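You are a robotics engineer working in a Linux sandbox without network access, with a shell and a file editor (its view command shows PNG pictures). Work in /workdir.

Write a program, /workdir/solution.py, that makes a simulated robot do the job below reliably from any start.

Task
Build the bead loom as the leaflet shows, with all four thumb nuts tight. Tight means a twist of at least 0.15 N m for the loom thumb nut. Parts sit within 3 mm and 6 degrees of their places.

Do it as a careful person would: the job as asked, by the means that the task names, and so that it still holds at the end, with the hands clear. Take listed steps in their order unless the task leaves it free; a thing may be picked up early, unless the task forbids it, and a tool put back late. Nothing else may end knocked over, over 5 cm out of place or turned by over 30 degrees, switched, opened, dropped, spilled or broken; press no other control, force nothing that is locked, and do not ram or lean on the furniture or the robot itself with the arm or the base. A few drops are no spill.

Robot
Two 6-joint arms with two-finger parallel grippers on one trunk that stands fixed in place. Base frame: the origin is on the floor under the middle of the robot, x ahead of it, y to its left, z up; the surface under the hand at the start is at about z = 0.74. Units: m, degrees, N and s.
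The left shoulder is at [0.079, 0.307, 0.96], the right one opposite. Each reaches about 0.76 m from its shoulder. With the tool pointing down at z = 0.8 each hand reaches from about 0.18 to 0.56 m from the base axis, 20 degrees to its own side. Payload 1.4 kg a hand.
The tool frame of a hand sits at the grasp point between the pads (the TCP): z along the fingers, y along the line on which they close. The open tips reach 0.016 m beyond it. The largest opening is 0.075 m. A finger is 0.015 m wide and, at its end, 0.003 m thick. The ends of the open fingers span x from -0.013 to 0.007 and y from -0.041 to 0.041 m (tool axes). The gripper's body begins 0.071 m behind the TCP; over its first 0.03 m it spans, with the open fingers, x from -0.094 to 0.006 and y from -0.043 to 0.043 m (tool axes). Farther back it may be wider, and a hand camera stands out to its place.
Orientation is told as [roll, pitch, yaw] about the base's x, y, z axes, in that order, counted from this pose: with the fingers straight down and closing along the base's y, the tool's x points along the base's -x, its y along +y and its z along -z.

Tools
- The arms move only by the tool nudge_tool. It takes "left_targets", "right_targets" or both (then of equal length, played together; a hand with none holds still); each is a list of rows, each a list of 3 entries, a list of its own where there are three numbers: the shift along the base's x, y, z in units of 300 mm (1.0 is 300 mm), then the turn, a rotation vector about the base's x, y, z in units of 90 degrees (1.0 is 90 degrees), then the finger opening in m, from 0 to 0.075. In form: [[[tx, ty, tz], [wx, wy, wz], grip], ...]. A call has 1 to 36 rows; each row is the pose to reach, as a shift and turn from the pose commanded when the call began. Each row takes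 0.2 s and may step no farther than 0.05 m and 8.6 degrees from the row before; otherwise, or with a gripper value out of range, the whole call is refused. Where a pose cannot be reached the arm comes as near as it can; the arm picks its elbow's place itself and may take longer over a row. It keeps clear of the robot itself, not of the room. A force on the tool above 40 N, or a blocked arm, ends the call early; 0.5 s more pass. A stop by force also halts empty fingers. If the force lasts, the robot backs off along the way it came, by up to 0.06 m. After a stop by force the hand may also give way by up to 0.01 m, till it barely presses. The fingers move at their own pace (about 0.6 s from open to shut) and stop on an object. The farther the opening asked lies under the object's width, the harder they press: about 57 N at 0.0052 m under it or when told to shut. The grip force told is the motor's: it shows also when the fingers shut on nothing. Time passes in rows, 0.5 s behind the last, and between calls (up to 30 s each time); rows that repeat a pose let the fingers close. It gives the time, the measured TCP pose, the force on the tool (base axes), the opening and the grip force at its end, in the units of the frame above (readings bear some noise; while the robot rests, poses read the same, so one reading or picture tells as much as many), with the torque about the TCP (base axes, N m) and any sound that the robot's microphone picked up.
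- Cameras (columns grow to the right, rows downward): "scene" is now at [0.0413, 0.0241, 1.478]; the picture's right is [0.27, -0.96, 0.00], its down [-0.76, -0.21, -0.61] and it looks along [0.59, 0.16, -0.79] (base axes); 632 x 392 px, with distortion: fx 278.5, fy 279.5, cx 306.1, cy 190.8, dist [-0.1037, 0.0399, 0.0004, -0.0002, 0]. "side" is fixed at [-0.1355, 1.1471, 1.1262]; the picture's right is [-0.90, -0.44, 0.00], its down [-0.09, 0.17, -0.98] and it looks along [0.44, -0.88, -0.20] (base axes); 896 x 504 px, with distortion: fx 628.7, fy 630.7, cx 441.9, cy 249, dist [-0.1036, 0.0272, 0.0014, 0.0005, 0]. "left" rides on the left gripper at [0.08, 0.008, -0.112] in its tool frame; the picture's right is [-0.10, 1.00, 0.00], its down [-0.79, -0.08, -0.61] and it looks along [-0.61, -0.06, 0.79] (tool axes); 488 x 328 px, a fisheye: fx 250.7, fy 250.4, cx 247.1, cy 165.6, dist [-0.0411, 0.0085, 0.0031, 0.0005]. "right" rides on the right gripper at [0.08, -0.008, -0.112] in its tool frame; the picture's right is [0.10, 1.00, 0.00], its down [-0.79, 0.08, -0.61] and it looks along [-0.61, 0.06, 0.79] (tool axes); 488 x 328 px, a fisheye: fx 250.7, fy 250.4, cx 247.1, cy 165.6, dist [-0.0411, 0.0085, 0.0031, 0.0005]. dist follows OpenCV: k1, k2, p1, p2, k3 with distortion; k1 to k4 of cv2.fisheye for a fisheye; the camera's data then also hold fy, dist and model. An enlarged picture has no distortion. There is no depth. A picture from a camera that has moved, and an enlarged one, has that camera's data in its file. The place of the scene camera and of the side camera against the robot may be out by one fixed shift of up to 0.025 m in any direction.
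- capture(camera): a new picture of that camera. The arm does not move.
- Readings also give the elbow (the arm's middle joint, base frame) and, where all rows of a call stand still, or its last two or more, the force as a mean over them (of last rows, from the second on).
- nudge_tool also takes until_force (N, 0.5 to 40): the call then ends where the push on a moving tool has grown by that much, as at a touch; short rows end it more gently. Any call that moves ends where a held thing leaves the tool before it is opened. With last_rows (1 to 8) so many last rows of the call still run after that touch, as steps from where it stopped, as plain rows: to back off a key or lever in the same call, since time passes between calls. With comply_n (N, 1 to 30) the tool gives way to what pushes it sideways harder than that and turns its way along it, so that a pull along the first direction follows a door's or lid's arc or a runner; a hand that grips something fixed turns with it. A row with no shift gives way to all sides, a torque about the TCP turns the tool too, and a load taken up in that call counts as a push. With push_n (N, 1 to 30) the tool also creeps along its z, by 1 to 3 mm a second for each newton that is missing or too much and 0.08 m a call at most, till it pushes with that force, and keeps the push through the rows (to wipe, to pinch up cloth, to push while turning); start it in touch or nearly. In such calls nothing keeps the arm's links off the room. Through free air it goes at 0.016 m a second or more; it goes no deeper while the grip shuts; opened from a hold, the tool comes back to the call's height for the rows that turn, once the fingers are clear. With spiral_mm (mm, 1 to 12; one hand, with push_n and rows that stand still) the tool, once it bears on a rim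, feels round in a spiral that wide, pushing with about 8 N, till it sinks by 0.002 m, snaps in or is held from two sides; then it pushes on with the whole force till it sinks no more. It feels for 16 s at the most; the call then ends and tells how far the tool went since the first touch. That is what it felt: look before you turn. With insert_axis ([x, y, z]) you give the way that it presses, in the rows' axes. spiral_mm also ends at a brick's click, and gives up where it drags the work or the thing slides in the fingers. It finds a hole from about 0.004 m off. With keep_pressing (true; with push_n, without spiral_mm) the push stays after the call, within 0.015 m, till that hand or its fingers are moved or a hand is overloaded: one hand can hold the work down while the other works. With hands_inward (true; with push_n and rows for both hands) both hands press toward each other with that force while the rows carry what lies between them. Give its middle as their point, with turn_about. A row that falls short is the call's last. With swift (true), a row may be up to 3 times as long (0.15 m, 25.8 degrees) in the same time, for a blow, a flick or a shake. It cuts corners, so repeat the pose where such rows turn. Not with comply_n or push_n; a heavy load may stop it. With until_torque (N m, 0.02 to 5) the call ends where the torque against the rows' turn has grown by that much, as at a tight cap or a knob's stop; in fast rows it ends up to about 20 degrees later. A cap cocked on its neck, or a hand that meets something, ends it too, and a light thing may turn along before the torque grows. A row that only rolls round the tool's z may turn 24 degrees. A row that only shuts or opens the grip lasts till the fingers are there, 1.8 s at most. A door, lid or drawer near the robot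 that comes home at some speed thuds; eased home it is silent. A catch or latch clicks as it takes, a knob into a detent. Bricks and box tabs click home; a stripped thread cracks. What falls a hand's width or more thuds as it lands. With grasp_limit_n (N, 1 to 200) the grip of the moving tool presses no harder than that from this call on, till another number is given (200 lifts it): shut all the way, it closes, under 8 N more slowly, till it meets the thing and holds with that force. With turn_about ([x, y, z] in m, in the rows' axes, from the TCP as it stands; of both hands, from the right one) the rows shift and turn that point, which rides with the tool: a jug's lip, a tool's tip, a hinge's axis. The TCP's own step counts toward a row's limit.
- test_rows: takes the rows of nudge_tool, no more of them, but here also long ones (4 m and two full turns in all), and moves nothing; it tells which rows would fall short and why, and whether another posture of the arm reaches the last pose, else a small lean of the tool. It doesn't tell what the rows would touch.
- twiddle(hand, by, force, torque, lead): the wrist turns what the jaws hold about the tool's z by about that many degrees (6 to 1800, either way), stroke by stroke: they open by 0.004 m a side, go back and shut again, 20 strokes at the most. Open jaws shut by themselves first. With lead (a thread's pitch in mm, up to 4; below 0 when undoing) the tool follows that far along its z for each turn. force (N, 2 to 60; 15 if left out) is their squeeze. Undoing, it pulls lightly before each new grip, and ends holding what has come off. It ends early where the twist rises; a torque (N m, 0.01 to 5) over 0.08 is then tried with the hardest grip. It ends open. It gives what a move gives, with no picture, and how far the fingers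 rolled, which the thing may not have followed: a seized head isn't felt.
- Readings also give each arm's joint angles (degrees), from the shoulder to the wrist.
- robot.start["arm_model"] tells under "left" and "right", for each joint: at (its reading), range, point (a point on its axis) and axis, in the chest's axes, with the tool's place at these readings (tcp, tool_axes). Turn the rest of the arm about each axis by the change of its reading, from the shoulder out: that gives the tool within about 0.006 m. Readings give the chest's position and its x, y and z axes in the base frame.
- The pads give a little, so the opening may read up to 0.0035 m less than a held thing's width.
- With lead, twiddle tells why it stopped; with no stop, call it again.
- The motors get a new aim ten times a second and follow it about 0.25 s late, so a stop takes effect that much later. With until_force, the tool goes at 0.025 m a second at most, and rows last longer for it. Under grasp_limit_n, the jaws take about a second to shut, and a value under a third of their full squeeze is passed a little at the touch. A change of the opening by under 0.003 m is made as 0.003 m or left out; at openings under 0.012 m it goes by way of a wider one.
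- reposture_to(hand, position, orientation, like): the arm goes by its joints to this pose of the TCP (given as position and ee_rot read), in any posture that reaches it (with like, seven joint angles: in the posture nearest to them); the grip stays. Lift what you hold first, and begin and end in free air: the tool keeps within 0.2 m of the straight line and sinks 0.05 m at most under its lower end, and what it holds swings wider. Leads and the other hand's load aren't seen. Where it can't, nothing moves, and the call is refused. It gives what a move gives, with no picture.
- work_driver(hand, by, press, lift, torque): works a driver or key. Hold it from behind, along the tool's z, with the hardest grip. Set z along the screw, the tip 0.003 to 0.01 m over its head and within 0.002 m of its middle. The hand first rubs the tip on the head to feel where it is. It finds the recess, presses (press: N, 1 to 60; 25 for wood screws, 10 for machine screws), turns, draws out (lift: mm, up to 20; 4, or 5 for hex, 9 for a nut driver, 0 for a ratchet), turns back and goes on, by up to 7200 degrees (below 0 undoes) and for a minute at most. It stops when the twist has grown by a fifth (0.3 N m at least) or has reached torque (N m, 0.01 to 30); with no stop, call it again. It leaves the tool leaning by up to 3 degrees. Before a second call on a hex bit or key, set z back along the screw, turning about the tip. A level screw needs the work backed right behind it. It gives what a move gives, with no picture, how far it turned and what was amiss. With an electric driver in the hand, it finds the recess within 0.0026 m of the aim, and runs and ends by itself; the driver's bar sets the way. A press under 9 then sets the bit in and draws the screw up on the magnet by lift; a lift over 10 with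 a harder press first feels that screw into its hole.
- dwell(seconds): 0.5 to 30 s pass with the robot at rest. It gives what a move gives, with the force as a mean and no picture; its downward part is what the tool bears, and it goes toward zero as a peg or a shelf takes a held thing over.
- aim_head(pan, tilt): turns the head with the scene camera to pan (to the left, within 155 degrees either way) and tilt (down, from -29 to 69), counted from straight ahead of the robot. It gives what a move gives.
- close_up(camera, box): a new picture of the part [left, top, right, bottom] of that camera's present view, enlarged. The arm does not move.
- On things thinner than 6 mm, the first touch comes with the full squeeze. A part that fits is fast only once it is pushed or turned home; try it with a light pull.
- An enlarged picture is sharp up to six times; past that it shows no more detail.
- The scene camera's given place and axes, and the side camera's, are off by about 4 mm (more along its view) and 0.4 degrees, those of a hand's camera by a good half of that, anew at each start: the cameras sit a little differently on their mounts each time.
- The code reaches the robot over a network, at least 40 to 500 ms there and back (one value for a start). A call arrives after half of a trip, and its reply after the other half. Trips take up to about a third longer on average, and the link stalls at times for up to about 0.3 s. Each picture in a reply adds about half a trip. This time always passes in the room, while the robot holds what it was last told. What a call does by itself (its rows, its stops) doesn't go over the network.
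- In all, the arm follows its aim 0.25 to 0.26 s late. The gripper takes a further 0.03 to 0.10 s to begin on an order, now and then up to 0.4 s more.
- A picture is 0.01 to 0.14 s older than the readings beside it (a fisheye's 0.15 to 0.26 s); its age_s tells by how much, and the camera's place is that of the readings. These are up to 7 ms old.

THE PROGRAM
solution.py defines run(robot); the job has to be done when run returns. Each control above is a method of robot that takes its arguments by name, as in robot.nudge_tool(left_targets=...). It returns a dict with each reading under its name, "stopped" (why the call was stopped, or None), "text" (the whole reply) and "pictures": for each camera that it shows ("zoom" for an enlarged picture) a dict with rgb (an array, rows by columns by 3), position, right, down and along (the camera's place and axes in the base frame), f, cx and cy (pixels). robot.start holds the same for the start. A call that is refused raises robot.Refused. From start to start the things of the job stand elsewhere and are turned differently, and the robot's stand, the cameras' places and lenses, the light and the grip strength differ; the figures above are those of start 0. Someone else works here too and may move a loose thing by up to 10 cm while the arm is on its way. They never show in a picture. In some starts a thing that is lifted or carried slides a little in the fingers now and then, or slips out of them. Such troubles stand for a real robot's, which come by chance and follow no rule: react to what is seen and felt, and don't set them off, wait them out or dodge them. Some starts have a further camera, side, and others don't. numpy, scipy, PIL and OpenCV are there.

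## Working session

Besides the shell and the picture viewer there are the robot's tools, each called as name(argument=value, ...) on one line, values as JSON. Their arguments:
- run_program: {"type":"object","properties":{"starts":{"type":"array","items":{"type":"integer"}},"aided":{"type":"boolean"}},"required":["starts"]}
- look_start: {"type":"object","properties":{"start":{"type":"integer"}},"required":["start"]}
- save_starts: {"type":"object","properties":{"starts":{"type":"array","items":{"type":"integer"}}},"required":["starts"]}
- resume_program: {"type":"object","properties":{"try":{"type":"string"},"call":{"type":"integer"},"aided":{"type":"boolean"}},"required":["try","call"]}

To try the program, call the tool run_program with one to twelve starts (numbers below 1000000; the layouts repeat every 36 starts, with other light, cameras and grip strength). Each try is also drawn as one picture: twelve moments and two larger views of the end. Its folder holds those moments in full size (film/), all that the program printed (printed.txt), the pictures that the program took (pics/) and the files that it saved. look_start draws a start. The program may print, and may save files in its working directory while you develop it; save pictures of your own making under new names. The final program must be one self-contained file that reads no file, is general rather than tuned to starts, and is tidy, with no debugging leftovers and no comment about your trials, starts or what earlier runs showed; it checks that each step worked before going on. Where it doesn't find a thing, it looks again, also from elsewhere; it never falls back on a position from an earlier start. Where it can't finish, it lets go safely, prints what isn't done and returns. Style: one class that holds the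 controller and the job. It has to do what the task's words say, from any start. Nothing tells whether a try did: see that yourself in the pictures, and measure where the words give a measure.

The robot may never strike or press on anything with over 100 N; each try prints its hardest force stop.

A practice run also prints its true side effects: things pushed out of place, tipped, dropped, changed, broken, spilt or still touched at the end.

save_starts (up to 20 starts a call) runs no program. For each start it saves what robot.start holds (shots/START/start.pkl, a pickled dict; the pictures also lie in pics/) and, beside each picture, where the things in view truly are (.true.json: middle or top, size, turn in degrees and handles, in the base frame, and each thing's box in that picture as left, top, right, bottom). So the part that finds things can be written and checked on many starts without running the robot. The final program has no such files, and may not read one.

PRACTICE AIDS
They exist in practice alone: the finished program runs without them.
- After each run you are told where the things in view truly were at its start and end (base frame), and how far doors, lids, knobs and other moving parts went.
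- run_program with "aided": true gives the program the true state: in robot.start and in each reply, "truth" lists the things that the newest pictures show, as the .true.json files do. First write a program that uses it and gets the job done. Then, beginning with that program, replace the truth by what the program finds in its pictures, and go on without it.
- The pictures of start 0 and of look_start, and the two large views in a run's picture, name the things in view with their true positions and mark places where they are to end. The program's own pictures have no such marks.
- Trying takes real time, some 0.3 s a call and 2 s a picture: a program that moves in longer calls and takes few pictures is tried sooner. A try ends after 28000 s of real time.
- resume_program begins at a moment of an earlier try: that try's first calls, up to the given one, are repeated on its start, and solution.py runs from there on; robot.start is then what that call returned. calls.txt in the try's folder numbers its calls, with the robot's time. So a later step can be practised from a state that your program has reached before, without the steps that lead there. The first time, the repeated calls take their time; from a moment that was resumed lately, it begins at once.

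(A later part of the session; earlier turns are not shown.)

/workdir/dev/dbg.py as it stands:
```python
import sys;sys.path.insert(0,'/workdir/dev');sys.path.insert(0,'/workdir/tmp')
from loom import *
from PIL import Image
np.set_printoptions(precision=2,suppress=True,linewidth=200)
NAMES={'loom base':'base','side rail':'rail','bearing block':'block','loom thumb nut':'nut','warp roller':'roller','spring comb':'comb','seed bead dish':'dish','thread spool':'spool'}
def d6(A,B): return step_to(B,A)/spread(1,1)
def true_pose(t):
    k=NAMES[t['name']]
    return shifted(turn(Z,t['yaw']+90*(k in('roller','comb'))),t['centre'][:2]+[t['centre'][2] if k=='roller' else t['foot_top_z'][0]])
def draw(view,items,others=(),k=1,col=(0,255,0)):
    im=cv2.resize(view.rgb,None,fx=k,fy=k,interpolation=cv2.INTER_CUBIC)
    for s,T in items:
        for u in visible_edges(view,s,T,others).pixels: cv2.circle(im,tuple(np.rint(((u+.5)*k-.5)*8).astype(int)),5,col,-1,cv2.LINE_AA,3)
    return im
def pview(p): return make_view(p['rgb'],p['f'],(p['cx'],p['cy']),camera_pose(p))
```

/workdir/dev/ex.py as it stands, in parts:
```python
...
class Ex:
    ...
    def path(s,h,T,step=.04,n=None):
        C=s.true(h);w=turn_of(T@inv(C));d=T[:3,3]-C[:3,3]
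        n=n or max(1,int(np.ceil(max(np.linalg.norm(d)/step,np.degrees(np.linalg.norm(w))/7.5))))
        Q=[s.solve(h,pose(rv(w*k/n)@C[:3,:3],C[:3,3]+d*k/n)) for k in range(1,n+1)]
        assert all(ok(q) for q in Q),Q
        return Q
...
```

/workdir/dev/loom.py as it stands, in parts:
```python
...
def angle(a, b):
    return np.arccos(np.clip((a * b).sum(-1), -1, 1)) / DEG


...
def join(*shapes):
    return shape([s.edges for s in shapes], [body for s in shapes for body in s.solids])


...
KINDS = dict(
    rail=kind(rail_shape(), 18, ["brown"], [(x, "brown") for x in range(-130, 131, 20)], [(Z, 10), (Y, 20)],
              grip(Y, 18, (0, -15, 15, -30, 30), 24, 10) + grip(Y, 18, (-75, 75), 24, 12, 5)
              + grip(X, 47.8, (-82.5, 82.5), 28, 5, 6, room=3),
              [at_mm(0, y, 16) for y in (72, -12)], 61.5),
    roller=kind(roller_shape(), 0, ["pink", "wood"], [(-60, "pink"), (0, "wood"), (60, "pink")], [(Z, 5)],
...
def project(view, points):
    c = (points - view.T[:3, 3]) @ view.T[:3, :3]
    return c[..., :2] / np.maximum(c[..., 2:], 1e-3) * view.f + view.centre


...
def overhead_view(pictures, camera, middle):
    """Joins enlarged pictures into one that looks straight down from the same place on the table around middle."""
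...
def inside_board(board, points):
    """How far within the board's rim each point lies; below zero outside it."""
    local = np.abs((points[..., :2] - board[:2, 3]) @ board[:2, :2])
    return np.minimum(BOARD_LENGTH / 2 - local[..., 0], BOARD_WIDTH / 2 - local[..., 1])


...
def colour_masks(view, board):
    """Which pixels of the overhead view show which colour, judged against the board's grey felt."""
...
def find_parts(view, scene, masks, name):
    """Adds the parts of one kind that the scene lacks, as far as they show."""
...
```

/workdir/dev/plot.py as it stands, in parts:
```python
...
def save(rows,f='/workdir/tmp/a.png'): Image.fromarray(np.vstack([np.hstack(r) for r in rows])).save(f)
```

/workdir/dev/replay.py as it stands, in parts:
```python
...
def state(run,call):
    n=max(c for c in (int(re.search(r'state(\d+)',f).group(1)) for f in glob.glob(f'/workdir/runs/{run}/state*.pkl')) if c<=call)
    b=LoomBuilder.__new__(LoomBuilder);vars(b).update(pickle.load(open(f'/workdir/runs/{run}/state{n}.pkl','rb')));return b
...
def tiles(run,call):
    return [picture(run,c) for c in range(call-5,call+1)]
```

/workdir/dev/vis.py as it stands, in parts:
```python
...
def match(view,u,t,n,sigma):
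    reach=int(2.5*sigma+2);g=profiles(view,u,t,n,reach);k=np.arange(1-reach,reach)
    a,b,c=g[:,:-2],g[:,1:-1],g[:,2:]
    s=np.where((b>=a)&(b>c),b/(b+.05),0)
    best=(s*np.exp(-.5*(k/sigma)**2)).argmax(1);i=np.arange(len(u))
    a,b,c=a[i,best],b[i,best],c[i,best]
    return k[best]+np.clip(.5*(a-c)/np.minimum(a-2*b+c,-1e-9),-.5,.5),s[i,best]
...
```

```bash
cd /workdir && cat src/c_match.py dev/debug.py; cat dev/replay.py; cat tmp/lg.py tmp/f.sh
```

```text
# ----------------------------------------------------------------------------- fitting outlines
# A view is a picture without distortion: rgb, f, centre, the camera's pose T, and tone, which is the
# log of brightness and colour, or NaN where nothing is seen.

def camera_pose(picture):
    u, _, vt = np.linalg.svd(np.array([picture["right"], picture["down"], picture["along"]]).T)
    return pose(u @ vt, picture["position"])


def make_view(rgb, f, centre, T):
    mix = np.array([[.3, .5, .2], [1.2, -1.2, 0], [.5, .5, -1]], np.float32)
    tone = cv2.GaussianBlur(np.log(rgb.astype(np.float32) + 20) @ mix.T, (0, 0), .8)
    return Record(rgb=rgb, tone=tone, f=f, centre=np.array(centre, float), T=T)


def project(view, points):
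    c = (points - view.T[:3, 3]) @ view.T[:3, :3]
    return c[..., :2] / np.maximum(c[..., 2:], 1e-3) * view.f + view.centre


def unproject(view, pixels, z):
    """Where the rays through these pixels reach the height z."""
    flat = (np.asarray(pixels, float) - view.centre) / view.f
    rays = np.concatenate([flat, np.ones_like(flat[..., :1])], -1) @ view.T[:3, :3].T
    return view.T[:3, 3] + rays * (z - view.T[2, 3]) / rays[..., 2:]


def hidden(points, eye, solids, margin):
    """Which points lie behind one of the solids, grown by margin, as seen from eye."""
    result = np.zeros(len(points), bool)
    for body in solids:
        gap = points @ body.planes[:, :3].T + body.planes[:, 3] - margin
        rate = (eye - points) @ body.planes[:, :3].T
        t = -gap / np.where(np.abs(rate) < 1e-12, 1e-12, rate)
        enters, leaves = np.where(rate < 0, t, 0).max(1), np.where(rate >= 0, t, 1).min(1)
        result |= np.maximum(enters, 0) < np.minimum(leaves, 1)
    return result


def in_line_of_sight(view, s, T, solids):
    """Those of the solids that could hide some of the shape."""
    pixels = project(view, apply(T, s.edges[::7, :3]))
    low, high = pixels.min(0) - 40, pixels.max(0) + 40
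    spans = [project(view, body.points) for body in solids]
    return [body for body, u in zip(solids, spans) if (u.min(0) < high).all() and (u.max(0) > low).all()]


def visible_edges(view, s, T, others=(), most=400):
    """Evenly spaced edge samples that show: their points, pixels, and directions along and across."""
    e, eye = s.edges, point(inv(T), view.T[:3, 3])
    rays = unit(eye - e[:, :3])
    faces1, faces2 = (rays * e[:, 6:9]).sum(1), (rays * e[:, 9:12]).sum(1)
    e = e[np.where(e[:, 12] > 0, faces1 * faces2 < 0, np.maximum(faces1, faces2) > .05)]
    points = apply(T, e[:, :3])
    pixels = project(view, points)
    steps = project(view, points + e[:, 3:6] @ T[:3, :3].T) - pixels
    inside = (pixels > 3).all(1) & (pixels < np.array(view.tone.shape[1::-1]) - 4).all(1)
    run = np.cumsum(norm(steps, axis=1) * inside)
    i = np.flatnonzero(np.diff(np.floor(run / max(3, run.max(initial=0) / most)), prepend=0))
    i = i[~hidden(e[i, :3], eye, s.solids, -.9 * MM)]
    i = i[~hidden(points[i], view.T[:3, 3], others, -1 * MM)]
    along = unit(steps[i])
    return Record(points=points[i], pixels=pixels[i], along=along, across=along[:, ::-1] * [-1, 1], count=len(i))


def edge_strength(view, edges, reach):
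    """How clearly (0 to 1) the picture has a matching edge at each offset across each sample."""
    offsets = np.arange(-reach - 1, reach + 2)[:, None, None] * edges.across[:, None, None]
    grid = edges.pixels[:, None, None] + offsets + np.array([[-2], [0], [2]]) * edges.along[:, None, None]
    tone = cv2.remap(view.tone, grid.astype(np.float32).reshape(edges.count, -1, 2), None, cv2.INTER_LINEAR,
                     borderMode=cv2.BORDER_REPLICATE).reshape(edges.count, -1, 3, 3)
    across = norm((tone[:, 2:] - tone[:, :-2]).mean(2), axis=-1) / 2
    along = norm(tone[:, 1:-1, 2] - tone[:, 1:-1, 0], axis=-1) / 4
    strength = np.fmax(across - along, 0)
    return strength / (strength + .07)


def shares(edges):
    """Weights under which samples that fall on the same edge of the picture count once together."""
    apart = cdist(edges.pixels, edges.pixels, "sqeuclidean")
    return 1 / (np.exp(-apart / 6) * (edges.along @ edges.along.T) ** 2).sum(1)


def pixel_rates(view, edges, pivot):
    """How far each sample moves across its edge for a step of the shape's pose."""
    c = (edges.points - view.T[:3, 3]) @ view.T[:3, :3]
    depth = -(edges.across * c[:, :2]).sum(1) / c[:, 2]
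    rates = np.c_[edges.across, depth] * view.f / c[:, 2:] @ view.T[:3, :3].T
    return np.c_[rates, np.cross(edges.points - pivot, rates)]


def fit(views, s, expected, deviation, others=(), start=None, scatter=4.):
    """The pose of a shape whose edges lie best on those of the views, near the expected pose.

    Many trial poses, scattered by some pixels about start, climb the edge strength together.
    deviation is a spread or an information matrix. The score is the mean strength of the edges,
    and gain how much more strength they gather than chance would give.
    """
    T = expected if start is None else start
    prior = np.diag(deviation ** -2.) if deviation.ndim == 1 else deviation
    random = np.random.default_rng(0)
    screens = [in_line_of_sight(view, s, T, others) for view in views]
    for wide in [scatter] * (scatter > 2) + [min(scatter, 2), 0]:
        reach = int(3 * wide + 5)
        shown = [(view, visible_edges(view, s, T, screen)) for view, screen in zip(views, screens)]
        shown = [(view, edges) for view, edges in shown if edges.count]
        n = sum(edges.count for _, edges in shown)
        if n < 8:
            return Record(T=T, score=0., gain=0., count=n, information=prior)
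        J = np.vstack([pixel_rates(view, edges, T[:3, 3]) for view, edges in shown])
        weights = np.concatenate([shares(edges) for _, edges in shown])
        strength = np.vstack([edge_strength(view, edges, reach) for view, edges in shown]) * weights[:, None]
        JJ, home = (J[:, :, None] * J[:, None]).reshape(n, 36), step_to(T, expected)
        cloud = np.linalg.cholesky(inv(J.T @ J / n / (wide ** 2 / 3 + 1e-6) + prior))
        steps = random.standard_normal((40 if wide else 1, 6)) @ cloud.T
        steps[0] = 0
        rows = np.arange(n) * (2 * reach + 1)
        for blur in (2, 1.3, .8) if wide > 2 else (1.2, .7) if wide else (.6,):
            smooth = gaussian_filter1d(strength, blur, axis=1, mode="nearest")
            smooth, slope = smooth.ravel(), np.gradient(smooth, axis=1).ravel()
            for _ in range(6):
                offset = np.clip(steps @ J.T + reach, 0, 2 * reach - 1e-6)
                i, part = offset.astype(int) + rows, offset % 1
                value = smooth[i] + (smooth[i + 1] - smooth[i]) * part
                pull = (slope[i] + (slope[i + 1] - slope[i]) * part) @ J / 2 + (home - steps) @ prior
                information = (value @ JJ).reshape(-1, 6, 6) / (2 * blur ** 2 + 3) + prior
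                steps = steps + 1.5 * np.linalg.solve(information, pull[..., None])[..., 0]
        gains = value.sum(1) - (((steps - home) @ prior) * (steps - home)).sum(1)
        best = gains.argmax()
        T = moved(T, steps[best])
    return Record(T=T, score=value[best].sum() / (weights.sum() + 5), gain=gains[best] - strength.mean() * n,
                  count=weights.sum(), information=information[best])


def unevenness(view, s, T, middle, size):
    """How much the picture around middle varies within the areas that the shape's edges mark off.

    Unlike a fit's score, this grows with each edge of the picture that the pose leaves unexplained.
    It is measured twice: with the pixels on the edges shared out among the areas, and with them set apart.
    """
    centre, half = project(view, middle), int(1.2 * size * view.f / norm(middle - view.T[:3, 3])) + 3
    tone = cv2.getRectSubPix(view.tone, (2 * half + 1,) * 2, centre.tolist())
    looks = np.dstack([tone, np.log(np.hypot(*np.gradient(tone, axis=(0, 1))).sum(-1) + .01) / 5])
    edges, overall = visible_edges(view, s, T), np.cov(looks.reshape(-1, 4).T)
    strokes = np.rint((edges.pixels[:, None] - centre + half + edges.along[:, None] * [[-3], [3]]) * 8).astype(np.int32)
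    totals = np.zeros(2)
    for thickness in (1, 2):
        blank = cv2.polylines(np.ones(tone.shape[:2], np.uint8), strokes, False, 0, thickness, shift=3)
        areas = cv2.connectedComponents(blank, connectivity=4)[1]
        if thickness == 1:
            areas = areas[tuple(distance_transform_edt(areas == 0, return_distances=False, return_indices=True))]
        for area in np.unique(areas):
            own = looks[areas == area] - looks[areas == area].mean(0)
            scatter = (own.T @ own + 6 * overall) / (len(own) + 6) + np.eye(4) * .015 ** 2
            totals[thickness - 1] += len(own) * np.linalg.slogdet(scatter)[1]
    return totals / areas.size


def edge_maps(view, scale):
    """Edge strength in twelve directions, in a picture that is smaller by scale."""
    kept = vars(view).setdefault("maps", {})
    if scale not in kept:
        small = cv2.resize(view.tone, None, fx=1 / scale, fy=1 / scale, interpolation=cv2.INTER_AREA)
        small = cv2.GaussianBlur(small, (0, 0), .5)
        gx, gy = cv2.Sobel(small, -1, 1, 0) / 8, cv2.Sobel(small, -1, 0, 1) / 8
        xx, xy, yy = (gx * gx).sum(-1), (gx * gy).sum(-1), (gy * gy).sum(-1)
        maps = []
        for a in np.arange(0, 180, 15) * DEG:
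            c, s = np.float32(np.cos(a)), np.float32(np.sin(a))
            across = np.abs(c * c * xx + 2 * c * s * xy + s * s * yy)
            g = np.fmax(np.sqrt(across) - 2 * np.sqrt(np.abs(xx + yy - across)), 0) ** 2
            g = g / (g + .03 ** 2)
            maps.append(g - .7 * cv2.blur(g, (9, 9)))
        kept[scale] = np.array(maps)
    return kept[scale]


def slide(view, s, poses, reach, others=(), scale=2):
    """Each pose shifted across the view, by reach pixels at most, to where it matches best; best first."""
    maps, r = edge_maps(view, scale), int(reach / scale) + 1
    others = in_line_of_sight(view, s, poses[0], others)
    shown = [(T, visible_edges(view, s, T, others, 150)) for T in poses]
    shown = [(T, edges, np.rint((edges.pixels + .5) / scale - .5).astype(int)) for T, edges in shown if edges.count]
    if not shown:
        return [(0., poses[0])]
    every = np.vstack([cells for _, _, cells in shown])
    low, high = np.maximum(every.min(0) - r, 0), every.max(0) + r + 1
    patch = np.pad(maps[:, low[1]:high[1], low[0]:high[0]], ((0, 0), (r, r + 1), (r, r + 1)))
    windows = np.lib.stride_tricks.sliding_window_view(patch, (2 * r + 1, 2 * r + 1), (1, 2))
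    found = []
    for T, edges, cells in shown:
        ways = np.rint(np.arctan2(edges.across[:, 1], edges.across[:, 0]) / DEG / 15).astype(int) % 12
        total = windows[ways, cells[:, 1] - low[1], cells[:, 0] - low[0]].sum(0)
        total = cv2.GaussianBlur(total, (0, 0), .7) / (edges.count + 10)
        row, column = np.unravel_index(total.argmax(), total.shape)
        depth = (edges.points.mean(0) - view.T[:3, 3]) @ view.T[:3, 2]
        shift = view.T[:3, :2] @ [column - r, row - r] * scale * depth / view.f
        found.append((total.max(), shifted(T, shift)))
    return sorted(found, key=lambda match: -match[0])




# ============================================================ DEV ONLY
import sys, pickle, time, os, traceback, json
from PIL import Image
np.set_printoptions(precision=1, suppress=True, linewidth=200)
_cfg = json.load(open('/workdir/dev/cfg.json'))
_fits = []
_fit = fit
def fit(views, s, expected, deviation, others=(), start=None, scatter=4.):
    r = _fit(views, s, expected, deviation, others, start, scatter)
    if hasattr(views[0], 'q'):
        _fits.append((Record(**vars(views[0])), s, expected, others, r))
    return r
def _draw(view, items, im=None, col=(0, 255, 0)):
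    im = view.rgb.copy() if im is None else im
    for s, T, others in items:
        for u in visible_edges(view, s, T, others).pixels:
            cv2.circle(im, tuple(int(v) for v in np.rint(u * 8)), 5, col, -1, cv2.LINE_AA, 3)
    return im
def _d(A, B): return step_to(A, B) / spread(1, 1)
_sits = sits
def sits(k, T, goal):
    r = _sits(k, T, goal)
    with open('log.txt', 'a') as f: print('[0]   sits', r, (point(T, k.middle) - point(goal, k.middle)) * 1000, _d(closest_same(k, goal, T), T)[3:], file=f)
    return r
class Done(BaseException): pass
class Debug(LoomBuilder):
    n = 0; steps = 0; last = None
    def log(self, *a):
        with open('log.txt', 'a') as f: print(f'[{self.n}]', *a, file=f)
    def call(self, control, **kw):
        before = self.reading
        r = super().call(control, **kw); self.n += 1
        if control == 'nudge_tool':
            for a in self.arms:
                rows = kw.get(a.name + '_targets')
                if rows:
                    with open('motion.txt', 'a') as f: print(self.n, a.side, int(bool(r['stopped']) or 'push_n' in kw), int(a.load is not None), len(rows), *np.round(np.r_[rows[-1][0], rows[-1][1]], 6).tolist(), *r[a.name + '_position'], *r[a.name + '_ee_rot'], *r[a.name + '_wrist_force'], file=f)
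        if r.get('truth'): self.truth = r['truth']
        if r.get('stopped'): self.log('  stop', {k: v for k, v in kw.items() if 'targets' not in k}, r['stopped'][:60])
        if 'spiral_mm' in kw: self.log('  spiral', [l for l in r['text'].split('\n') if not l.startswith(('left_', 'right_', 'chest', 'head', 't:'))])
        return r
    def shot(self, tag, first):
        if not _fits: return ''
        groups = {}
        for f in _fits: groups.setdefault(id(f[1]), []).append(f)
        out = []; im = self.last[1] if self.last and self.last[0] == self.n else None
        for fs in groups.values():
            v, s, e, o, r = max(fs, key=lambda f: f[4].gain)
            im = _draw(v, [(s, r.T, o)], im, (0, 255, 0) if tag == 'world' else (255, 0, 0))
            out.append(f's{r.score:.2f} n{r.count:.0f} {_d(e, r.T)}')
        self.last = (self.n, im); Image.fromarray(im).save(f'v{self.n:04d}.jpg', quality=90); _fits.clear()
        self.log('  ' + tag, *out)
    def take_bearings(self, arm, view, *a, **k):
        self.shot('held', 0); ok = super().take_bearings(arm, view, *a, **k); self.shot('world', 0); return ok
    def find_near(self, *a):
        try: return super().find_near(*a)
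        finally: self.shot('near', 0)
    def study_load(self, arm, s):
        try: super().study_load(arm, s)
        finally: self.shot('held', 0)
    def find_mount(self, arm):
        super().find_mount(arm); self.shot('mount', 0)
    def calibrate_arm(self, arm):
        super().calibrate_arm(arm); self.log('error', arm.name, arm.error)
    def settle(self, arm, goal, *a, **k):
        n = self.n; super().settle(arm, goal, *a, **k); self.log('  settle', self.n - n, _d(goal, self.tool(arm)))
    def feel(self, arm, goal, *a):
        left = super().feel(arm, goal, *a)
        self.log('  feel', f'{left*1000:.1f}', _d(goal, self.tool(arm)), self.reading[arm.name + '_wrist_force']); return left
    def grip(self, arms, opening, **k):
        super().grip(arms, opening, **k)
        if opening == 0: self.log('  shut', [self.width(a) for a in arms])
    def play(self, paths, **k):
        r = super().play(paths, **k)
        f = sys._getframe(1)
        if f.f_code.co_name == 'seat':
            L = f.f_locals; a = paths[0][0]; d = (L['height']() - L['entry']) * 1000
            self.log('  dip', L['i'], 'in' if d < -2.2 else 'ON', f'{d:.1f}', ((point(self.tool(a) @ a.load.T, L['k'].middle) - point(L['goal'], L['k'].middle)) * 1000)[:2], self.reading[a.name + '_wrist_force'])
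        if 'until_torque' in k:
            a = paths[0][0]; self.log('  stroke', k['until_torque'], int(np.abs(paths[0][1] - self.joints(a)).sum(1).argmin()), '/', len(paths[0][1]), self.reading[a.name + '_moment'], self.reading[a.name + '_wrist_force'])
        return r
    def carry(self, part, move):
        if np.isfinite(move.cost):
            k = KINDS[part.kind]; T = move.start @ k.grasps.tools[move.grasp]; G = move.goal @ k.grasps.tools[move.grasp]
            self.log('CARRY', part.kind, part.T[:3, 3] * 1000, '->', move.place if move.place is not None else move.goal[:3, 3] * 1000, move.arm.name,
                     f'cost {move.cost:.1f} tilt {angle(T[:3,2],-Z):.0f} grasp', k.grasps.tools[move.grasp][:3, 3] * 1000, 'q', joints_for(move.arm, T).round(), joints_for(move.arm, G).round())
        super().carry(part, move)
    def bring_base(self):
        self.log('BASE', self.scene.base[:3, 3] * 1000); super().bring_base()
    def tighten(self, nut):
        self.log('TIGHTEN', nut.place); super().tighten(nut)
    def zoom(self, camera, window):
        p = super().zoom(camera, window)
        if camera == 'scene': self.pics = (getattr(self, 'pics', []) + [p])[-6:]
        return p
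    def survey(self):
        if self.steps and getattr(self, 'resumed', False): self.resumed = False; return
        old = list(self.scene.parts) if self.scene else []
        super().survey(); S = self.scene; v = overhead_view(self.pics, S.head, S.middle)
        Image.fromarray(_draw(v, [(BASE, S.base, solids_of(S)[len(BOARD.solids) + len(BASE.solids):])] + [(KINDS[p.kind].shape, p.T, solids_of(S, p)) for p in S.parts])).save(f's{self.n:04d}.jpg', quality=88)
        self.log('SURVEY t', round(self.reading['t']), len(S.parts), 'base', S.base[:3, 3] * 1000, (Rotation.from_matrix(S.base[:3, :3]).as_euler('xyz', degrees=True)),
                 'gone', [(p.kind, p.place) for p in old if not any(p is q for q in S.parts)],
                 'new', [f'{p.kind}{p.T[:3,3]*1000}m{p.merit:.2f}' for p in S.parts if old and not any(p is q for q in old)])
        self.steps += 1
        pickle.dump({k: v for k, v in vars(self).items() if k not in ('robot', 'reading', 'pics', 'last')}, open(f'state{self.n}.pkl', 'wb'))
        if self.steps > _cfg.get('steps', 99) or self.undone() and self.undone()[0][0] == _cfg.get('until') or self.troubles >= _cfg.get('troubles', 99): raise Done()
    troubles = 0
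    def advance(self):
        try: super().advance()
        except Exception as e:
            self.troubles += 1
            self.log('SETBACK', repr(e)[:200])
            if not isinstance(e, RuntimeError): self.log(traceback.format_exc())
            raise
def run(robot):
    if robot.start.get('pictures') and robot.start['t'] == 0: d = Debug(robot)
    else:
        d = Debug.__new__(Debug); vars(d).update(pickle.load(open(_cfg['state'], 'rb')))
        d.robot, d.reading, d.resumed, d.steps, d.troubles = robot, robot.start, True, 1, 0
        if 'left_position' not in d.reading: d.reading = robot.dwell(seconds=.5); d.n += 1
    try: d.build()
    except Done: pass
    import resource; d.log('END', resource.getrusage(0).ru_maxrss // 1024, 'MB', round(time.process_time()), 's cpu')
from dbg import *
import pickle,glob,json,re
def picture(run,call):
    calls=[int(l.split()[0]) for l in open(f'/workdir/runs/{run}/calls.txt') if 'close_up' in l]
    f=sorted(glob.glob(f'/workdir/runs/{run}/pics/*_zoom.png'),key=lambda f:int(f.split('/')[-1].split('_')[0]))[calls.index(call)]
    p=json.load(open(f[:-3]+'json'));p['rgb']=np.array(Image.open(f).convert('RGB'));return p
def state(run,call):
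    n=max(c for c in (int(re.search(r'state(\d+)',f).group(1)) for f in glob.glob(f'/workdir/runs/{run}/state*.pkl')) if c<=call)
    b=LoomBuilder.__new__(LoomBuilder);vars(b).update(pickle.load(open(f'/workdir/runs/{run}/state{n}.pkl','rb')));return b
def hand_view(b,arm,run,call,width):
    b.zoom=lambda c,w: picture(run,call);b.reading={arm.name+'_grip_width':width};return b.look(arm,None)
def events(run):
    for l in open(f'/workdir/runs/{run}/log.txt'):
        m=re.match(r'\[(\d+)\]\s+(\S+)(.*)',l)
        if m: yield int(m.group(1)),m.group(2),m.group(3)
def tiles(run,call):
    return [picture(run,c) for c in range(call-5,call+1)]
"""compact digest of run logs: python3 tmp/lg.py 019 [start..]"""
import sys,glob,re,numpy as np
for d in sorted(glob.glob(f'runs/{sys.argv[1]}_start*')):
    n=d.split('start')[1]
    if sys.argv[2:] and n not in sys.argv[2:]: continue
    out=[];cur=None;t=0;rep=None
    for l in open(d+'/log.txt'):
        m=re.match(r'\[(\d+)\]\s+(\S+)(.*)',l)
        if not m: continue
        c,w,rest=m.groups()
        if w=='CARRY':
            a=rest.split();arm='L' if ' left ' in rest else 'R';to=re.search(r'-> (\S)',rest).group(1)
            cost=float(re.search(r'cost (\S+)',rest).group(1))
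            out.append(f"{a[0][:3]}{to if to!='[' else '~'}{arm}"+(f'(c{cost:.0f})' if cost>3 else ''));cur=c
        elif w=='TIGHTEN': out.append('T'+rest.strip());cur=c;k=0
        elif w=='stroke':
            k+=1;out[-1]=out[-1].split('#')[0]+f'#{k}'
        elif w=='BASE': cur=c
        elif w in('held','world','near') and cur:
            v=np.array(re.search(r'\[(.*?)\]',rest).group(1).split(),float);s=float(rest.split()[0][1:])
            if np.abs(v[:3]).max()>(2 if w=='held' else 4) or np.abs(v[3:]).max()>2 or s<.3: out.append(f'<{c} {w} s{s} {" ".join(f"{x:.0f}" for x in v)}>')
        elif w=='dip':
            if rest.split()[1]=='ON': out[-1]+='x'
        elif w=='sits':
            if 'False' in rest: out[-1]+='!'
        elif w=='spiral': out.append(f'<{c} spiral{"+" if "sank" in rest else "-"}>')
        elif w=='stop' and 'until' not in rest and 'spiral' not in rest: out.append(f'<{c} stop {rest[:70]}>')
        elif w=='SETBACK': out.append(f'!!{c} {rest[15:-2]}!!')
        elif w=='SURVEY':
            t=rest.split()[1];g=rest[rest.index('gone'):]
            if g.strip()!='gone [] new []': out.append(f'{{{c} '+re.sub(r"['\"]|, None|\.\d(?!\d)",'',g).replace('gone [] ','').replace(' new []','')+'}')
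    print(f'== {n} t={t}:',' '.join(out))
# f.sh try start from to
awk -F'[][]' -v a=$3 -v b=$4 '$2>=a && $2<=b' /workdir/runs/$1_start$2/log.txt | grep -v ' stop ' | sed 's/"[a-z]* joints allow[^"]*",//; s/the commanded pose.*//; s/.the [a-z]* tool went since the first touch//; s/stopped in row 2//; s/  */ /g; s/\[ /[/g' | cut -c1-${5:-200}; echo
```

```bash
cd /workdir && python3 tmp/lg.py 029 | cut -c1-1500
```

```text
== 10 t=1615: spo~R <52 world s0.49 -1 -1 -4 -1 -0 0> dis~L <65 near s0.59 1 -0 -0 1 -2 0> rai0R rai1L <142 held s0.48 -1 -0 -2 -0 -0 -0>x rol0R <170 world s0.52 1 1 5 1 -0 -0>x rol~L(c6) {210 gone [(roller)] new [roller[504 441 754]m0.91]} rol1L com1R com0L blo1R blo0Lx blo2R <360 world s0.5 1 0 5 0 0 -0> blo3L <384 held s0.46 -3 -0 -1 0 0 0>xxxxxxx nut1R T1#14 nut0L <533 near s0.51 0 0 0 -2 -1 -0> <539 held s0.39 -2 -0 -1 0 -0 0> <541 held s0.37 -2 -0 -0 0 0 0>xxxx <561 held s0.38 -2 -0 -0 0 0 0> T0#18 nut3R!xxx T3#14 nut2L <790 held s0.42 -2 -0 -1 -0 0 0> <792 held s0.47 -2 -0 -1 0 0 0> <795 held s0.46 -2 -0 -1 0 0 0> T2#14 dis0Lxxxx spo0R
== 11 t=2443: nut~L spo~R dis~L <91 held s0.53 -2 -0 -0 -0 -0 0> {102 gone [(dish)] new [dish[516 223 750. ]m0.85]} blo~L rai0R rai1Lxx rol0L rol1R(c4)x com1R <273 held s0.36 2 -0 2 -0 -3 -0> com0L blo0L!! blo1R blo2L <396 held s0.53 -4 -0 -1 -0 -0 -0> blo3R!! nut1Rxx T1#14 nut0L <570 stop  {} stopped in row 5 (left hand): the held thing left the tool; > !!570 the nut left the fingers!! nut0Lxxxx!xxxxxxxxxxx !!662 the nut does not go into its place!! {674 new [nut[458.  237 750. ]m0.74]} nut0L <683 stop  {} stopped in row 5 (left hand): the held thing left the tool; > !!683 the nut left the fingers!! {690 gone [(dish), (nut)] new [dish[537 230 750]m0.85, nut[490 208 764. ]m0.86]} nut0R!x T0#13 nut~L(c10) {817 gone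 [(nut)] new [nut[455.  269 760]m0.79]} nut~L(c5) nut2L T2#13 !!951 there is no way to take the nut!! {957 gone [(nut)]} !!975 there is no way to take the nut!! {981 gone [(nut)]} !!999 there is no way to take the nut!! {1005 gone [(nut)]} !!1023 there is no way to take the nut!! {1029 gone [(nut)]} !!1047 there is no way to take the nut!! {1053 gone [(nut)]} !!1071 there is no way to take the nut!! {1077 gone [(nut)]} !!1095 there is no way to take the nut!! {1101 gone [(nut)]} !!1119 there is no way to take the nut!! {1125 gone [(nut)]} !!1143 there is no way to take the nut!! {1149 gone [(nut)]} !!1167 there is no way to take the nut!! {1173 gone [(nut)]} !!1191 there is no way to take the nut!! {1197 gone [(nut)]} !!1227 no loose nut shows!! !!1251 there is no wa
== 12 t=1445: spo~R rai0Lxx rai1R rol1Rxxx rol~L(c5) rol0L com0L com1R! blo1R blo0L!x blo2L blo3R <395 held s0.52 -1 0 0 -0 2 0> nut0L T0#13 nut1R T1#15 nut2L <613 held s0.42 -2 -0 -1 0 0 0> <615 held s0.44 -2 -0 -1 0 0 0> <622 held s0.43 -2 -0 -1 0 0 0> T2#13 nut3R T3#14 dis0L spo0Rx
== 14 t=1922: nut~L <50 world s0.44 -7 -1 8 0 0 -0> spo~R rai0L!xx rai1R <151 held s0.52 -2 -0 -2 0 -1 -0>xx rol1R rol0L com0L!!! com1R blo0L blo1R !!323 the fingers did not close on the block as expected!! {332 gone [(block)] new [block[ 597 -284  750]m0.96]} blo1R <340 held s0.45 -1 -0 0 -0 2 0> <342 held s0.45 -1 -0 0 -0 2 0> blo2Lxxx blo3Rx nut0Lxxxxxxxxxxxxxxxx !!500 the nut does not go into its place!! nut0L T0#13 nut1R!!!!!!!!!! T1#15 nut3R T3#13 nut2L <877 world s0.55 -3 -2 6 0 1 1>xxxx!xxx!!!!!!!! !!985 the nut does not go into its place!! {999 gone [(nut)] new [nut[493 314.  750. ]m0.96]} nut2Lx! T2#14 dis0L <1108 world s0.43 -6 -2 -2 1 -0 0> !!1108 the dish does not lie as it was seen!! {1115 gone [(dish)] new [dish[433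 358 740]m0.78]} dis0L <1117 world s0.43 -6 -1 -3 1 -0 0> !!1117 the dish does not lie as it was seen!! {1124 gone [(dish)] new [dish[433 358 740]m0.79]} dis0L <1126 world s0.42 -5 -2 -3 1 -0 0> !!1126 the dish does not lie as it was seen!! {1133 gone [(dish)] new [dish[433 358 740]m0.79]} dis0L <1135 world s0.43 -6 -1 -3 1 -0 0> spo0R
== 15 t=1866: spo~R rai0Lxxx {124 gone [(roller)] new [roller[740 259 761]m0.91]} rai1R <133 stop  {} stopped in row 5 (right hand): the held thing left the tool;> !!133 the rail left the fingers!! {140 new [rail[ 565 -240  750. ]m0.97]} rai1R <149 held s0.23 0 -0 1 -0 -1 -0> <151 held s0.22 0 -0 1 -0 -1 -0> !!151 the rail does not lie in the fingers as expected!! rai1R <166 near s0.56 -3 -0 -0 -0 2 0> <174 held s0.51 -0 -0 2 -0 -3 -0> rol1Rx rol0L(c5)x com0L com1R blo0L blo1R <341 held s0.35 -1 0 0 0 2 -0> <343 held s0.36 -1 0 0 0 2 -0> <350 held s0.4 -1 0 -0 -0 2 -0> blo2L blo3R(c3) <397 held s0.47 -2 -0 0 -0 -0 0>xxxx <415 held s0.47 -2 0 -0 -0 -0 0> nut0L T0#13 nut1Rxx T1#2 !!576 the fingers did not close on a nut as expected!! T1#4 !!611 the fingers did not close on a nut as expected!! T1#1 !!633 the fingers did not close on a nut as expected!! T1 <670 world s0.44 -5 -1 -6 -1 1 -0>#3 !!684 the fingers did not close on a nut as expected!! T1 <700 world s0.44 -9 -2 -10 -1 2 -0>#2 <711 world s0.46 0 4 9 1 -2 -1> !!711 a nut is not tight yet!! T1 <721 world s0.44 2 2 5 -0 -0 0> <723 world s0.47 -1 -2 -4 0 0 -0>#18 !!799 the fingers did not close on a nut as expected!! T1#1 !!821 the fingers did not close on a nut as expected!! T1 <837 world s0.44 -5 -1 -5 -1 1 0>#8 <871 world s0.46 1 1 9 1 -2 -1> nut2Lxx T2#13 nut3R! T3#13 dis0L spo0R
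== 17 t=1642: spo~R rai0R rai1L <107 near s0.56 -3 0 1 0 2 0> rol0L rol1R(c4) com1R com0L blo1R blo0Lxxx blo3Rx blo2L nut1R! T1#13 nut0L!! T0#16 nut2Lxxx T2#13 nut3R! T3#13 dis0L <774 near s0.55 -0 -1 -0 -2 1 -0> spo0R
== 18 t=1471: spo~R {62 gone [(nut)] new [nut[528 425 750. ]m0.71]} dis~L {81 gone [(nut)] new [nut[528 425 750. ]m0.71]} {102 gone [(nut)] new [nut[528 425 750. ]m0.71]} rai1R <111 world s0.58 0 2 6 -0 1 -0> <119 world s0.59 0 1 -5 1 -1 0> {128 gone [(nut)] new [nut[528 425 750. ]m0.71]} rai0L <139 held s0.5 -3 -0 -2 0 -0 -0> {154 gone [(nut)] new [nut[528 425 750. ]m0.71]} rol0R {183 gone [(nut)] new [nut[528 425 750. ]m0.71]} rol1L <185 world s0.3 -4 5 1 -1 -1 -2> <185 near s0.19 -4 -0 0 0 -1 -0> !!185 the roller does not lie as it was seen!! {192 gone [(roller), (nut)] new [roller[577 323.  764]m0.95, nut[528 425 750. ]m0.71]} rol1L {221 gone [(nut)] new [nut[528 425 750. ]m0.72]} com1L {248 gone [(nut)] new [nut[528 425 750. ]m0.72]} com0R {274 gone [(nut)] new [nut[528 425 750. ]m0.72]} blo2R {301 gone [(nut)] new [nut[528 425 750. ]m0.71]} blo3L {330 gone [(nut)] new [nut[528 425 750. ]m0.71]} blo0R <340 held s0.45 -3 -0 -0 -0 1 -0> <342 held s0.49 -3 -0 -0 0 1 -0> <346 held s0.48 -3 -0 -0 0 1 0> {355 gone [(nut)] new [nut[528 425 750. ]m0.71]} blo1L(c3) {382 gone [(nut)] new [nut[528 425 750. ]m0.71]} nut2R {406 gone [(nut)] new [nut[528 425 750. ]m0.72]} T2#10 !!455 the fingers did not close on a nut as expected!! {464 gone [(nut)] new [nut[528 425 750. ]m0.72]} T2#3 {492 gone [(nut)] new [nut[528 425 750. ]m0.71]} nut3Lxxx {529 gone [(nut)] new [nut[528 425 750. ]m0.71]} T3#14 {601 gone [(nut)] new [nut[528 425 750. ]m0.72]} nut0R {626 gone [(nut)] new [nut[528 425 
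== 19 t=1470: spo~R rai0L rai1R rol1R <151 held s0.38 -2 -0 0 -0 1 -0> rol0L <169 stop  {} stopped in row 1 (left hand): the held thing left the tool; > !!169 the roller left the fingers!! {176 new [roller[532 288 765]m0.93]} rol0L com1R com0L blo1R blo0L!! blo2L(c5) <322 held s0.41 2 0 1 -0 -0 0> <324 held s0.41 2 0 1 -0 0 0> <331 held s0.52 2 -0 1 -0 -0 0> blo~R(c6) blo3R !!364 the block does not lie as it was seen!! {371 gone [(block)] new [block[ 448 -171  750. ]m0.96]} blo3R nut0L T0#13 nut1R T1#14 nut3R T3#13 nut2L(c4)xxxxx T2#13 dis0L spo0R
```

```bash
cd /workdir && bash tmp/f.sh 029 14 570 650 130 | head -70; bash tmp/f.sh 029 14 870 930 130 | head -50
```

```text
[571] shut [0.0195]
[572] stroke 0.15 12 / 13 [0.02, 0.04, 0.03] [2.0, -1.0, 2.7]
[575] shut [0.0195]
[576] stroke 0.15 12 / 13 [-0.07, 0.06, 0.02] [-5.3, 1.1, 0.5]
[579] shut [0.0195]
[580] stroke 0.15 12 / 13 [-0.02, -0.25, 0.02] [-2.3, 0.4, 0.5]
[583] shut [0.0195]
[584] stroke 0.15 12 / 13 [-0.07, -0.22, -0.02] [-0.8, -1.0, 0.7]
[587] shut [0.0195]
[588] stroke 0.15 12 / 13 [-0.08, -0.24, 0.05] [-2.4, 0.3, 1.9]
[591] shut [0.0195]
[592] stroke 0.15 12 / 13 [0.01, 0.12, -0.09] [2.1, -1.4, 1.1]
[595] shut [0.0191]
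[596] stroke 0.25 5 / 24 [-0.01, 0.01, -0.02] [4.6, -0.8, 0.6]
[599] world s0.51 n251 [-1. -1.8 -1.2 0.3 0.2 0.1]
[606] SURVEY t 949 16 base [447.2 -0.3 748.1] [1.5 -0.2 -89.8] gone [] new []
[606] CARRY nut [457.7 -371.9 750. ] -> 1 right cost 0.0 tilt 5 grasp [-0.6 0. 20.1] q [-1. 41. 100. 38. -4. 89.] [19. 56. 57. 65.
[608] held s0.56 n54 [0.3 -0.3 -0.4 0. 0.1 0. ]
[608] world s0.52 n225 [0.1 -0.8 -2. -0.4 0.9 0.4]
[608] near s0.56 n53 [0. -0. 0.1 0.1 0. -0. ]
[609] settle 1 [0. 0.1 -0.1 0.1 0. 0.2]
[610] feel -0.2 [-0.3 -0.8 -0.2 -0.2 0.2 -0. ] [0.6, 0.8, 1.5]
[610] settle 0 [-0.3 -0.8 -0.2 -0.2 0.2 -0. ]
[611] shut [0.0199]
[614] held s0.44 n65 [-0.9 -0. -0.6 0. -0. 0. ]
[614] world s0.51 n263 [-0. 2.2 1.5 0.5 0.1 0.2]
[616] held s0.44 n66 [-0.9 -0. -0.5 0. 0. 0. ]
[616] world s0.48 n248 [-0.6 0.1 -0.5 0.1 -0.1 0.1]
[617] settle 1 [-0.2 -0. 0.2 -0.2 0.2 -0. ]
[618] dip 0 in -4.7 [-0.3 0.1] [-1.5, -1.1, 0.1]
[620] feel 6.4 [0.2 0.2 6.4 0.1 -0.4 0.1] [1.5, 0.7, 4.5]
[621] held s0.42 n65 [-0.8 0. -0.6 -0. 0.1 -0. ]
[621] world s0.47 n243 [0.1 0. -0.7 -0.1 -0. -0. ]
[624] settle 2 [-0. 0.7 0.3 -0.1 -0.1 0.1]
[625] dip 1 in -3.8 [-1.4 1.7] [1.1, 0.1, 2.8]
[627] feel 6.8 [-0.2 0. 6.8 0.2 -0.1 -0. ] [1.7, 0.0, 6.5]
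[628] held s0.43 n65 [-0.8 0. -0.6 -0. 0. -0. ]
[628] world s0.48 n245 [0.1 0.1 -0.6 -0.1 0.2 -0. ]
[631] settle 2 [-0.3 -0.4 -3. -0. 0.2 0. ]
[632] dip 2 in -3.5 [0.6 -1.6] [-0.4, 0.2, 1.9]
[634] feel 7.3 [-0.1 0.2 7.3 0.2 0.1 -0. ] [0.6, -0.8, 6.0]
[635] held s0.43 n65 [-0.9 0.1 -0.6 -0. 0.1 -0. ]
[635] world s0.46 n246 [0.9 -1.8 0.4 0. -0. -0.2]
[638] settle 2 [-0.3 -0.3 -2.7 -0. 0.1 0. ]
[639] dip 3 in -3.8 [1.2 2.1] [-2.2, -1.2, 0.4]
[641] feel 6.9 [0.1 0.4 6.9 -0. -0. -0. ] [0.1, -1.3, 4.9]
[642] held s0.41 n65 [-0.8 0.1 -0.6 -0. 0. -0. ]
[642] world s0.46 n239 [-0.9 1.6 -0.3 0. 0.1 0.2]
[645] held s0.42 n65 [-0.8 0. -0.6 -0. 0. -0. ]
[645] world s0.47 n240 [0.5 -1.4 1.3 0.1 -0.1 -0.2]
[647] settle 2 [-0.6 1.1 0.5 0. -0.3 0.1]
[648] dip 4 in -4.8 [-4.8 0.7] [-1.7, -0.9, 1.1]
[650] feel 6.2 [0. 0.1 6.2 0.1 -0.1 -0. ] [2.6, -0.1, 5.9]

[875] SURVEY t 1428 16 base [447.5 -0.6 748. ] [1.2 -0.3 -89.7] gone [] new []
[875] CARRY nut [486.6 317.3 750. ] -> 2 left cost 0.0 tilt 0 grasp [-1.5 0. 20. ] q [8. 53. 76. 50. -3. 23.] [-26. 45. 76. 57. -3
[877] held s0.56 n55 [-0.1 -0.1 -0.4 0. -0. 0. ]
[877] world s0.55 n226 [-3. -1.6 5.7 0.1 1.4 0.9]
[877] near s0.60 n55 [0.1 0. -0.2 0. -0. 0. ]
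[879] settle 2 [0.1 -0.8 -0.1 0. 0.2 0. ]
[880] feel -0.5 [0.6 0.3 -0.5 -0.1 -0.2 0.2] [1.8, 0.0, -0.3]
[880] settle 0 [0.6 0.3 -0.5 -0.1 -0.2 0.2]
[881] shut [0.0195]
[884] held s0.47 n63 [-0.5 0.2 0.4 -0. 0.9 -0. ]
[884] world s0.50 n200 [-0.1 0. 0.2 0.2 -0.3 -0.1]
[886] held s0.46 n63 [-0.5 0.2 0.4 -0. 1. -0. ]
[886] world s0.49 n193 [-1.1 -1.1 0.1 0.1 0.1 -0.1]
[890] settle 4 [-0.4 0.5 1.1 0. 0.1 -0.1]
[891] dip 0 ON 3.5 [-0.4 0.7] [-1.1, 0.8, 4.1]
[894] settle 2 [1.9 -1.3 1.2 -0.3 -0.7 -0.1]
[895] dip 1 ON 3.3 [-1.5 0.5] [1.4, -0.2, 7.1]
[898] settle 2 [0.5 1.1 0.7 0. -0.1 -0. ]
[899] dip 2 ON 3.3 [-1.7 -0.1] [0.8, 0.4, 6.9]
[902] settle 2 [0.2 -0.8 1. 0. -0. 0.1]
[903] dip 3 ON 3.2 [-0.9 1.8] [2.3, -0.6, 8.3]
[906] held s0.45 n63 [-0.6 0.2 0.4 -0. 0.9 -0. ]
[906] world s0.52 n188 [-0.6 -0.5 -0.7 -0.1 0.2 -0. ]
[908] settle 2 [1.1 0.6 1.2 -0.1 -0.4 -0. ]
[909] dip 4 in -3.4 [-3.8 0.9] [2.3, -1.0, 5.7]
[911] feel 7.2 [0.1 0. 7.2 0. 0. -0. ] [1.5, 0.1, 11.6]
[912] held s0.50 n60 [-0.9 0.1 0.2 -0. 1.1 -0. ]
[912] world s0.51 n177 [0. -0.5 -0.9 -0.1 0.1 -0. ]
[915] settle 2 [-2.8 1.6 -4.4 0.5 0.6 -0.1]
[916] dip 5 ON -2.1 [-3.4 1.4] [1.2, 0.9, 5.0]
[919] settle 2 [-1.2 0.1 -1.6 0.1 0.3 0. ]
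[920] dip 6 ON -1.9 [-2.2 2.8] [-1.6, 1.6, 3.3]
[923] settle 2 [-1.5 2.3 -0.6 0.6 0.4 -0.1]
[924] dip 7 ON -1.5 [-3.2 0.4] [0.2, 0.9, 4.5]
[927] held s0.49 n60 [-0.8 0.1 0.2 -0. 1. -0. ]
[927] world s0.53 n179 [0.5 0.2 1.9 -0. -0.2 0.2]
[929] settle 2 [-4.1 0.6 -0.4 0.3 0.8 -0.1]
[930] dip 8 in -3.5 [-2.3 1.9] [-1.3, 1.0, 1.3]
```

```bash
cd /workdir && cat > tmp/on1.py <<'E'
import sys,glob,re,numpy as np,collections
on=collections.defaultdict(list);fe=collections.defaultdict(list)
for t in sys.argv[1:]:
  for d in sorted(glob.glob(f'runs/{t}_start*')):
    kind=None;cur=None;last=None
    for l in open(d+'/log.txt'):
        m=re.match(r'\[(\d+)\]\s+(\S+)(.*)',l)
        if not m: continue
        c,w,rest=m.groups()
        if w=='CARRY': kind=rest.split()[0];cur=[];on[kind].append(cur)
        if w=='dip' and rest.split()[1]=='ON': cur.append(float(rest.split()[2]))
        if w=='feel' and last=='dip': fe[kind].append(float(rest.split()[0])-3)
        if w in('dip','feel','held'): last=w
for k in on:
    print(k,len(on[k]),'ON:',' '.join(f'{np.median(c):.1f}({len(c)})' for c in on[k] if c)); print('    bottom',np.percentile(fe[k],[0,10,25,50,75,90,100]).round(1))
E
python3 tmp/on1.py 029 028 027 024
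```

```text
Traceback (most recent call last):
  File "/workdir/tmp/on1.py", line 6, in <module>
    for l in open(d+'/log.txt'):
             ~~~~^^^^^^^^^^^^^^
FileNotFoundError: [Errno 2] No such file or directory: 'runs/028_start9/log.txt'
```

```bash
cd /workdir && python3 tmp/on1.py 029 024; ls runs | sed 's/_start.*//' | sort | uniq -c | tail -12
```

```text
spool 27 ON: -2.0(1) 0.3(2)
    bottom [-0.7 -0.3 -0.1  0.7  0.9  0.9  1.5]
dish 21 ON: -2.0(4)
    bottom [-2.1 -1.1 -0.5 -0.3  1.   3.   3.4]
rail 35 ON: -2.1(1) -1.4(2) -0.3(2) -1.1(2) -1.8(2) -1.9(3) -0.7(1) -0.4(16) -1.3(1) -0.6(2) -1.0(1)
    bottom [-1.7 -1.  -0.3  0.   0.7  1.5 59.2]
roller 38 ON: 0.6(1) -0.9(1) 0.2(3) 0.2(1) -0.9(1) 0.9(1) -0.7(1) -1.7(1)
    bottom [-0.2  0.2  0.4  0.9  1.2  2.2 17.6]
comb 33 ON: -1.8(1) 0.3(3)
    bottom [-2.5 -0.9 -0.4  0.8  6.4 16.5 22.2]
block 78 ON: -1.9(1) -1.2(7) -2.1(1) -1.2(3) -0.5(1) -1.0(4) -1.4(3) -1.8(1) -2.1(1) -1.6(4) 1.2(5) -1.8(1) -0.1(15) -0.7(14) -2.2(1)
    bottom [-2.1 -1.5 -0.7  0.   1.5 22.9 24.5]
nut 86 ON: -1.6(4) -1.6(3) 0.9(2) -1.5(15) -1.9(1) -1.2(16) 3.2(7) -2.0(1) -1.4(2) -1.1(2) -1.0(3) -1.4(3) -1.3(5) -0.9(3) -2.1(1) 1.1(14) -2.2(1) -0.3(8) -1.8(1) 2.1(16) 2.9(15) 0.9(16) 2.1(15)
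    bottom [-3.6 -1.9 -0.9  0.2  4.3  5.4  6.9]
      4 019
      8 020
      2 021
      1 022
      2 023
      8 024
      1 025
      1 026
      1 027
      1 028
      8 029
      2 030
```

```bash
cd /workdir && export OMP_NUM_THREADS=1 OPENBLAS_NUM_THREADS=1; ls runs/029_start14 | grep -v -E '^(v|s)[0-9]|^state' ; cat > tmp/g1.py <<'E'
import sys; sys.path.insert(0,'/workdir/dev')
from replay import *
import loom
run='029_start14'
b=state(run,1124);S=b.scene
k=KINDS['dish']
print('board',S.board[:3,3]*1000, np.degrees(np.arctan2(S.board[1,0],S.board[0,0])))
S.parts=[p for p in S.parts if p.kind!='dish']
v=overhead_view(tiles(run,1124),S.head,S.middle)
old=loom.unsteadiness
def un(scene,k,T):
    r=old(scene,k,T); 
    f=sys._getframe(1)
    if 'result' in f.f_locals: print((T[:3,3]*1000).round(1),'tilt',angle(T[:3,2],Z).round(1),'unst',round(r*1000,1),'inside',(inside_board(scene.board,T[:3,3])*1000).round(1),'score',round(f.f_locals['result'].score,2),round(f.f_locals['result'].gain,1))
    return r
loom.unsteadiness=un
loom.find_parts(v,S,colour_masks(v,S.board),'dish')
print([ (p.T[:3,3]*1000,p.merit) for p in S.parts if p.kind=='dish'])
u=project(v,np.array([.433,.358,.75])).astype(int)
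Image.fromarray(v.rgb[u[1]-70:u[1]+70,u[0]-90:u[0]+90]).resize((900,700),Image.BICUBIC).save('tmp/o.png')
E
python3 tmp/g1.py; grep -n -i dish runs/029_start14/log.txt | cut -c1-200 | head
```

```text
calls.txt
film
film.png
log.txt
motion.txt
pics
printed.txt
solution.py
board [567.47 -31.59 750.  ] -89.80747642323563
[433.2 359.1 740.2] tilt 0.7 unst 6.1 inside -1.1 score 0.63 16.1
[427.9 354.1 749.9] tilt 0.3 unst 10.4 inside 3.8 score 0.57 15.6
[433.  359.  740.7] tilt 1.2 unst 5.8 inside -1.0 score 0.62 16.0
[433.1 358.9 740.6] tilt 1.1 unst 5.8 inside -0.9 score 0.62 15.8
[412.8 339.9 772. ] tilt 89.9 unst 0 inside -3.4 score 0.43 7.7
[443.3 367.9 761. ] tilt 73.3 unst 3.1 inside -9.9 score 0.49 13.2
[443.3 367.9 761.1] tilt 73.5 unst 3.0 inside -9.9 score 0.49 13.2
[433.  358.9 760.1] tilt 179.4 unst 6.1 inside -1.0 score 0.59 10.2
[427.8 354.1 769.9] tilt 179.7 unst 10.4 inside 3.8 score 0.53 10.2
[431.2 358.  763.8] tilt 169.6 unst 1.4 inside -0.0 score 0.49 8.1
[432.6 358.6 760.9] tilt 178.4 unst 5.7 inside -0.6 score 0.59 10.3
[(array([433.14, 358.89, 740.59]), np.float64(0.7855319228126262))]
723:[1106] CARRY dish [433.1 358.9 740.6] -> 0 left cost 0.2 tilt 1 grasp [-1.5  0.  26.5] q [  6.  35. 110.  32.  -3. -95.] [-50.  47.  83.  48.  -2. -99.]
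727:[1108] SETBACK RuntimeError('the dish does not lie as it was seen')
728:[1115] SURVEY t 1804 16 base [448.1  -0.7 747.9] [  1.3  -0.3 -89.8] gone [('dish', None)] new ['dish[433.2 358.9 740.6]m0.78']
729:[1115] CARRY dish [433.2 358.9 740.6] -> 0 left cost 0.2 tilt 1 grasp [-1.5  0.  26.5] q [  6.  35. 110.  33.  -3. -95.] [-50.  47.  83.  48.  -2. -99.]
732:[1117] SETBACK RuntimeError('the dish does not lie as it was seen')
733:[1124] SURVEY t 1821 16 base [448.2  -0.7 747.9] [  1.3  -0.3 -89.8] gone [('dish', None)] new ['dish[433.1 358.9 740.6]m0.79']
734:[1124] CARRY dish [433.1 358.9 740.6] -> 0 left cost 0.2 tilt 1 grasp [-1.5  0.  26.5] q [  6.  35. 110.  33.  -3. -95.] [-50.  47.  83.  48.  -2. -99.]
737:[1126] SETBACK RuntimeError('the dish does not lie as it was seen')
738:[1133] SURVEY t 1838 16 base [448.2  -0.7 747.9] [  1.2  -0.3 -89.8] gone [('dish', None)] new ['dish[433.1 358.9 740.6]m0.79']
739:[1133] CARRY dish [433.1 358.9 740.6] -> 0 left cost 0.2 tilt 1 grasp [-1.5  0.  26.5] q [  6.  35. 110.  32.  -3. -95.] [-50.  47.  83.  48.  -2. -99.]
```

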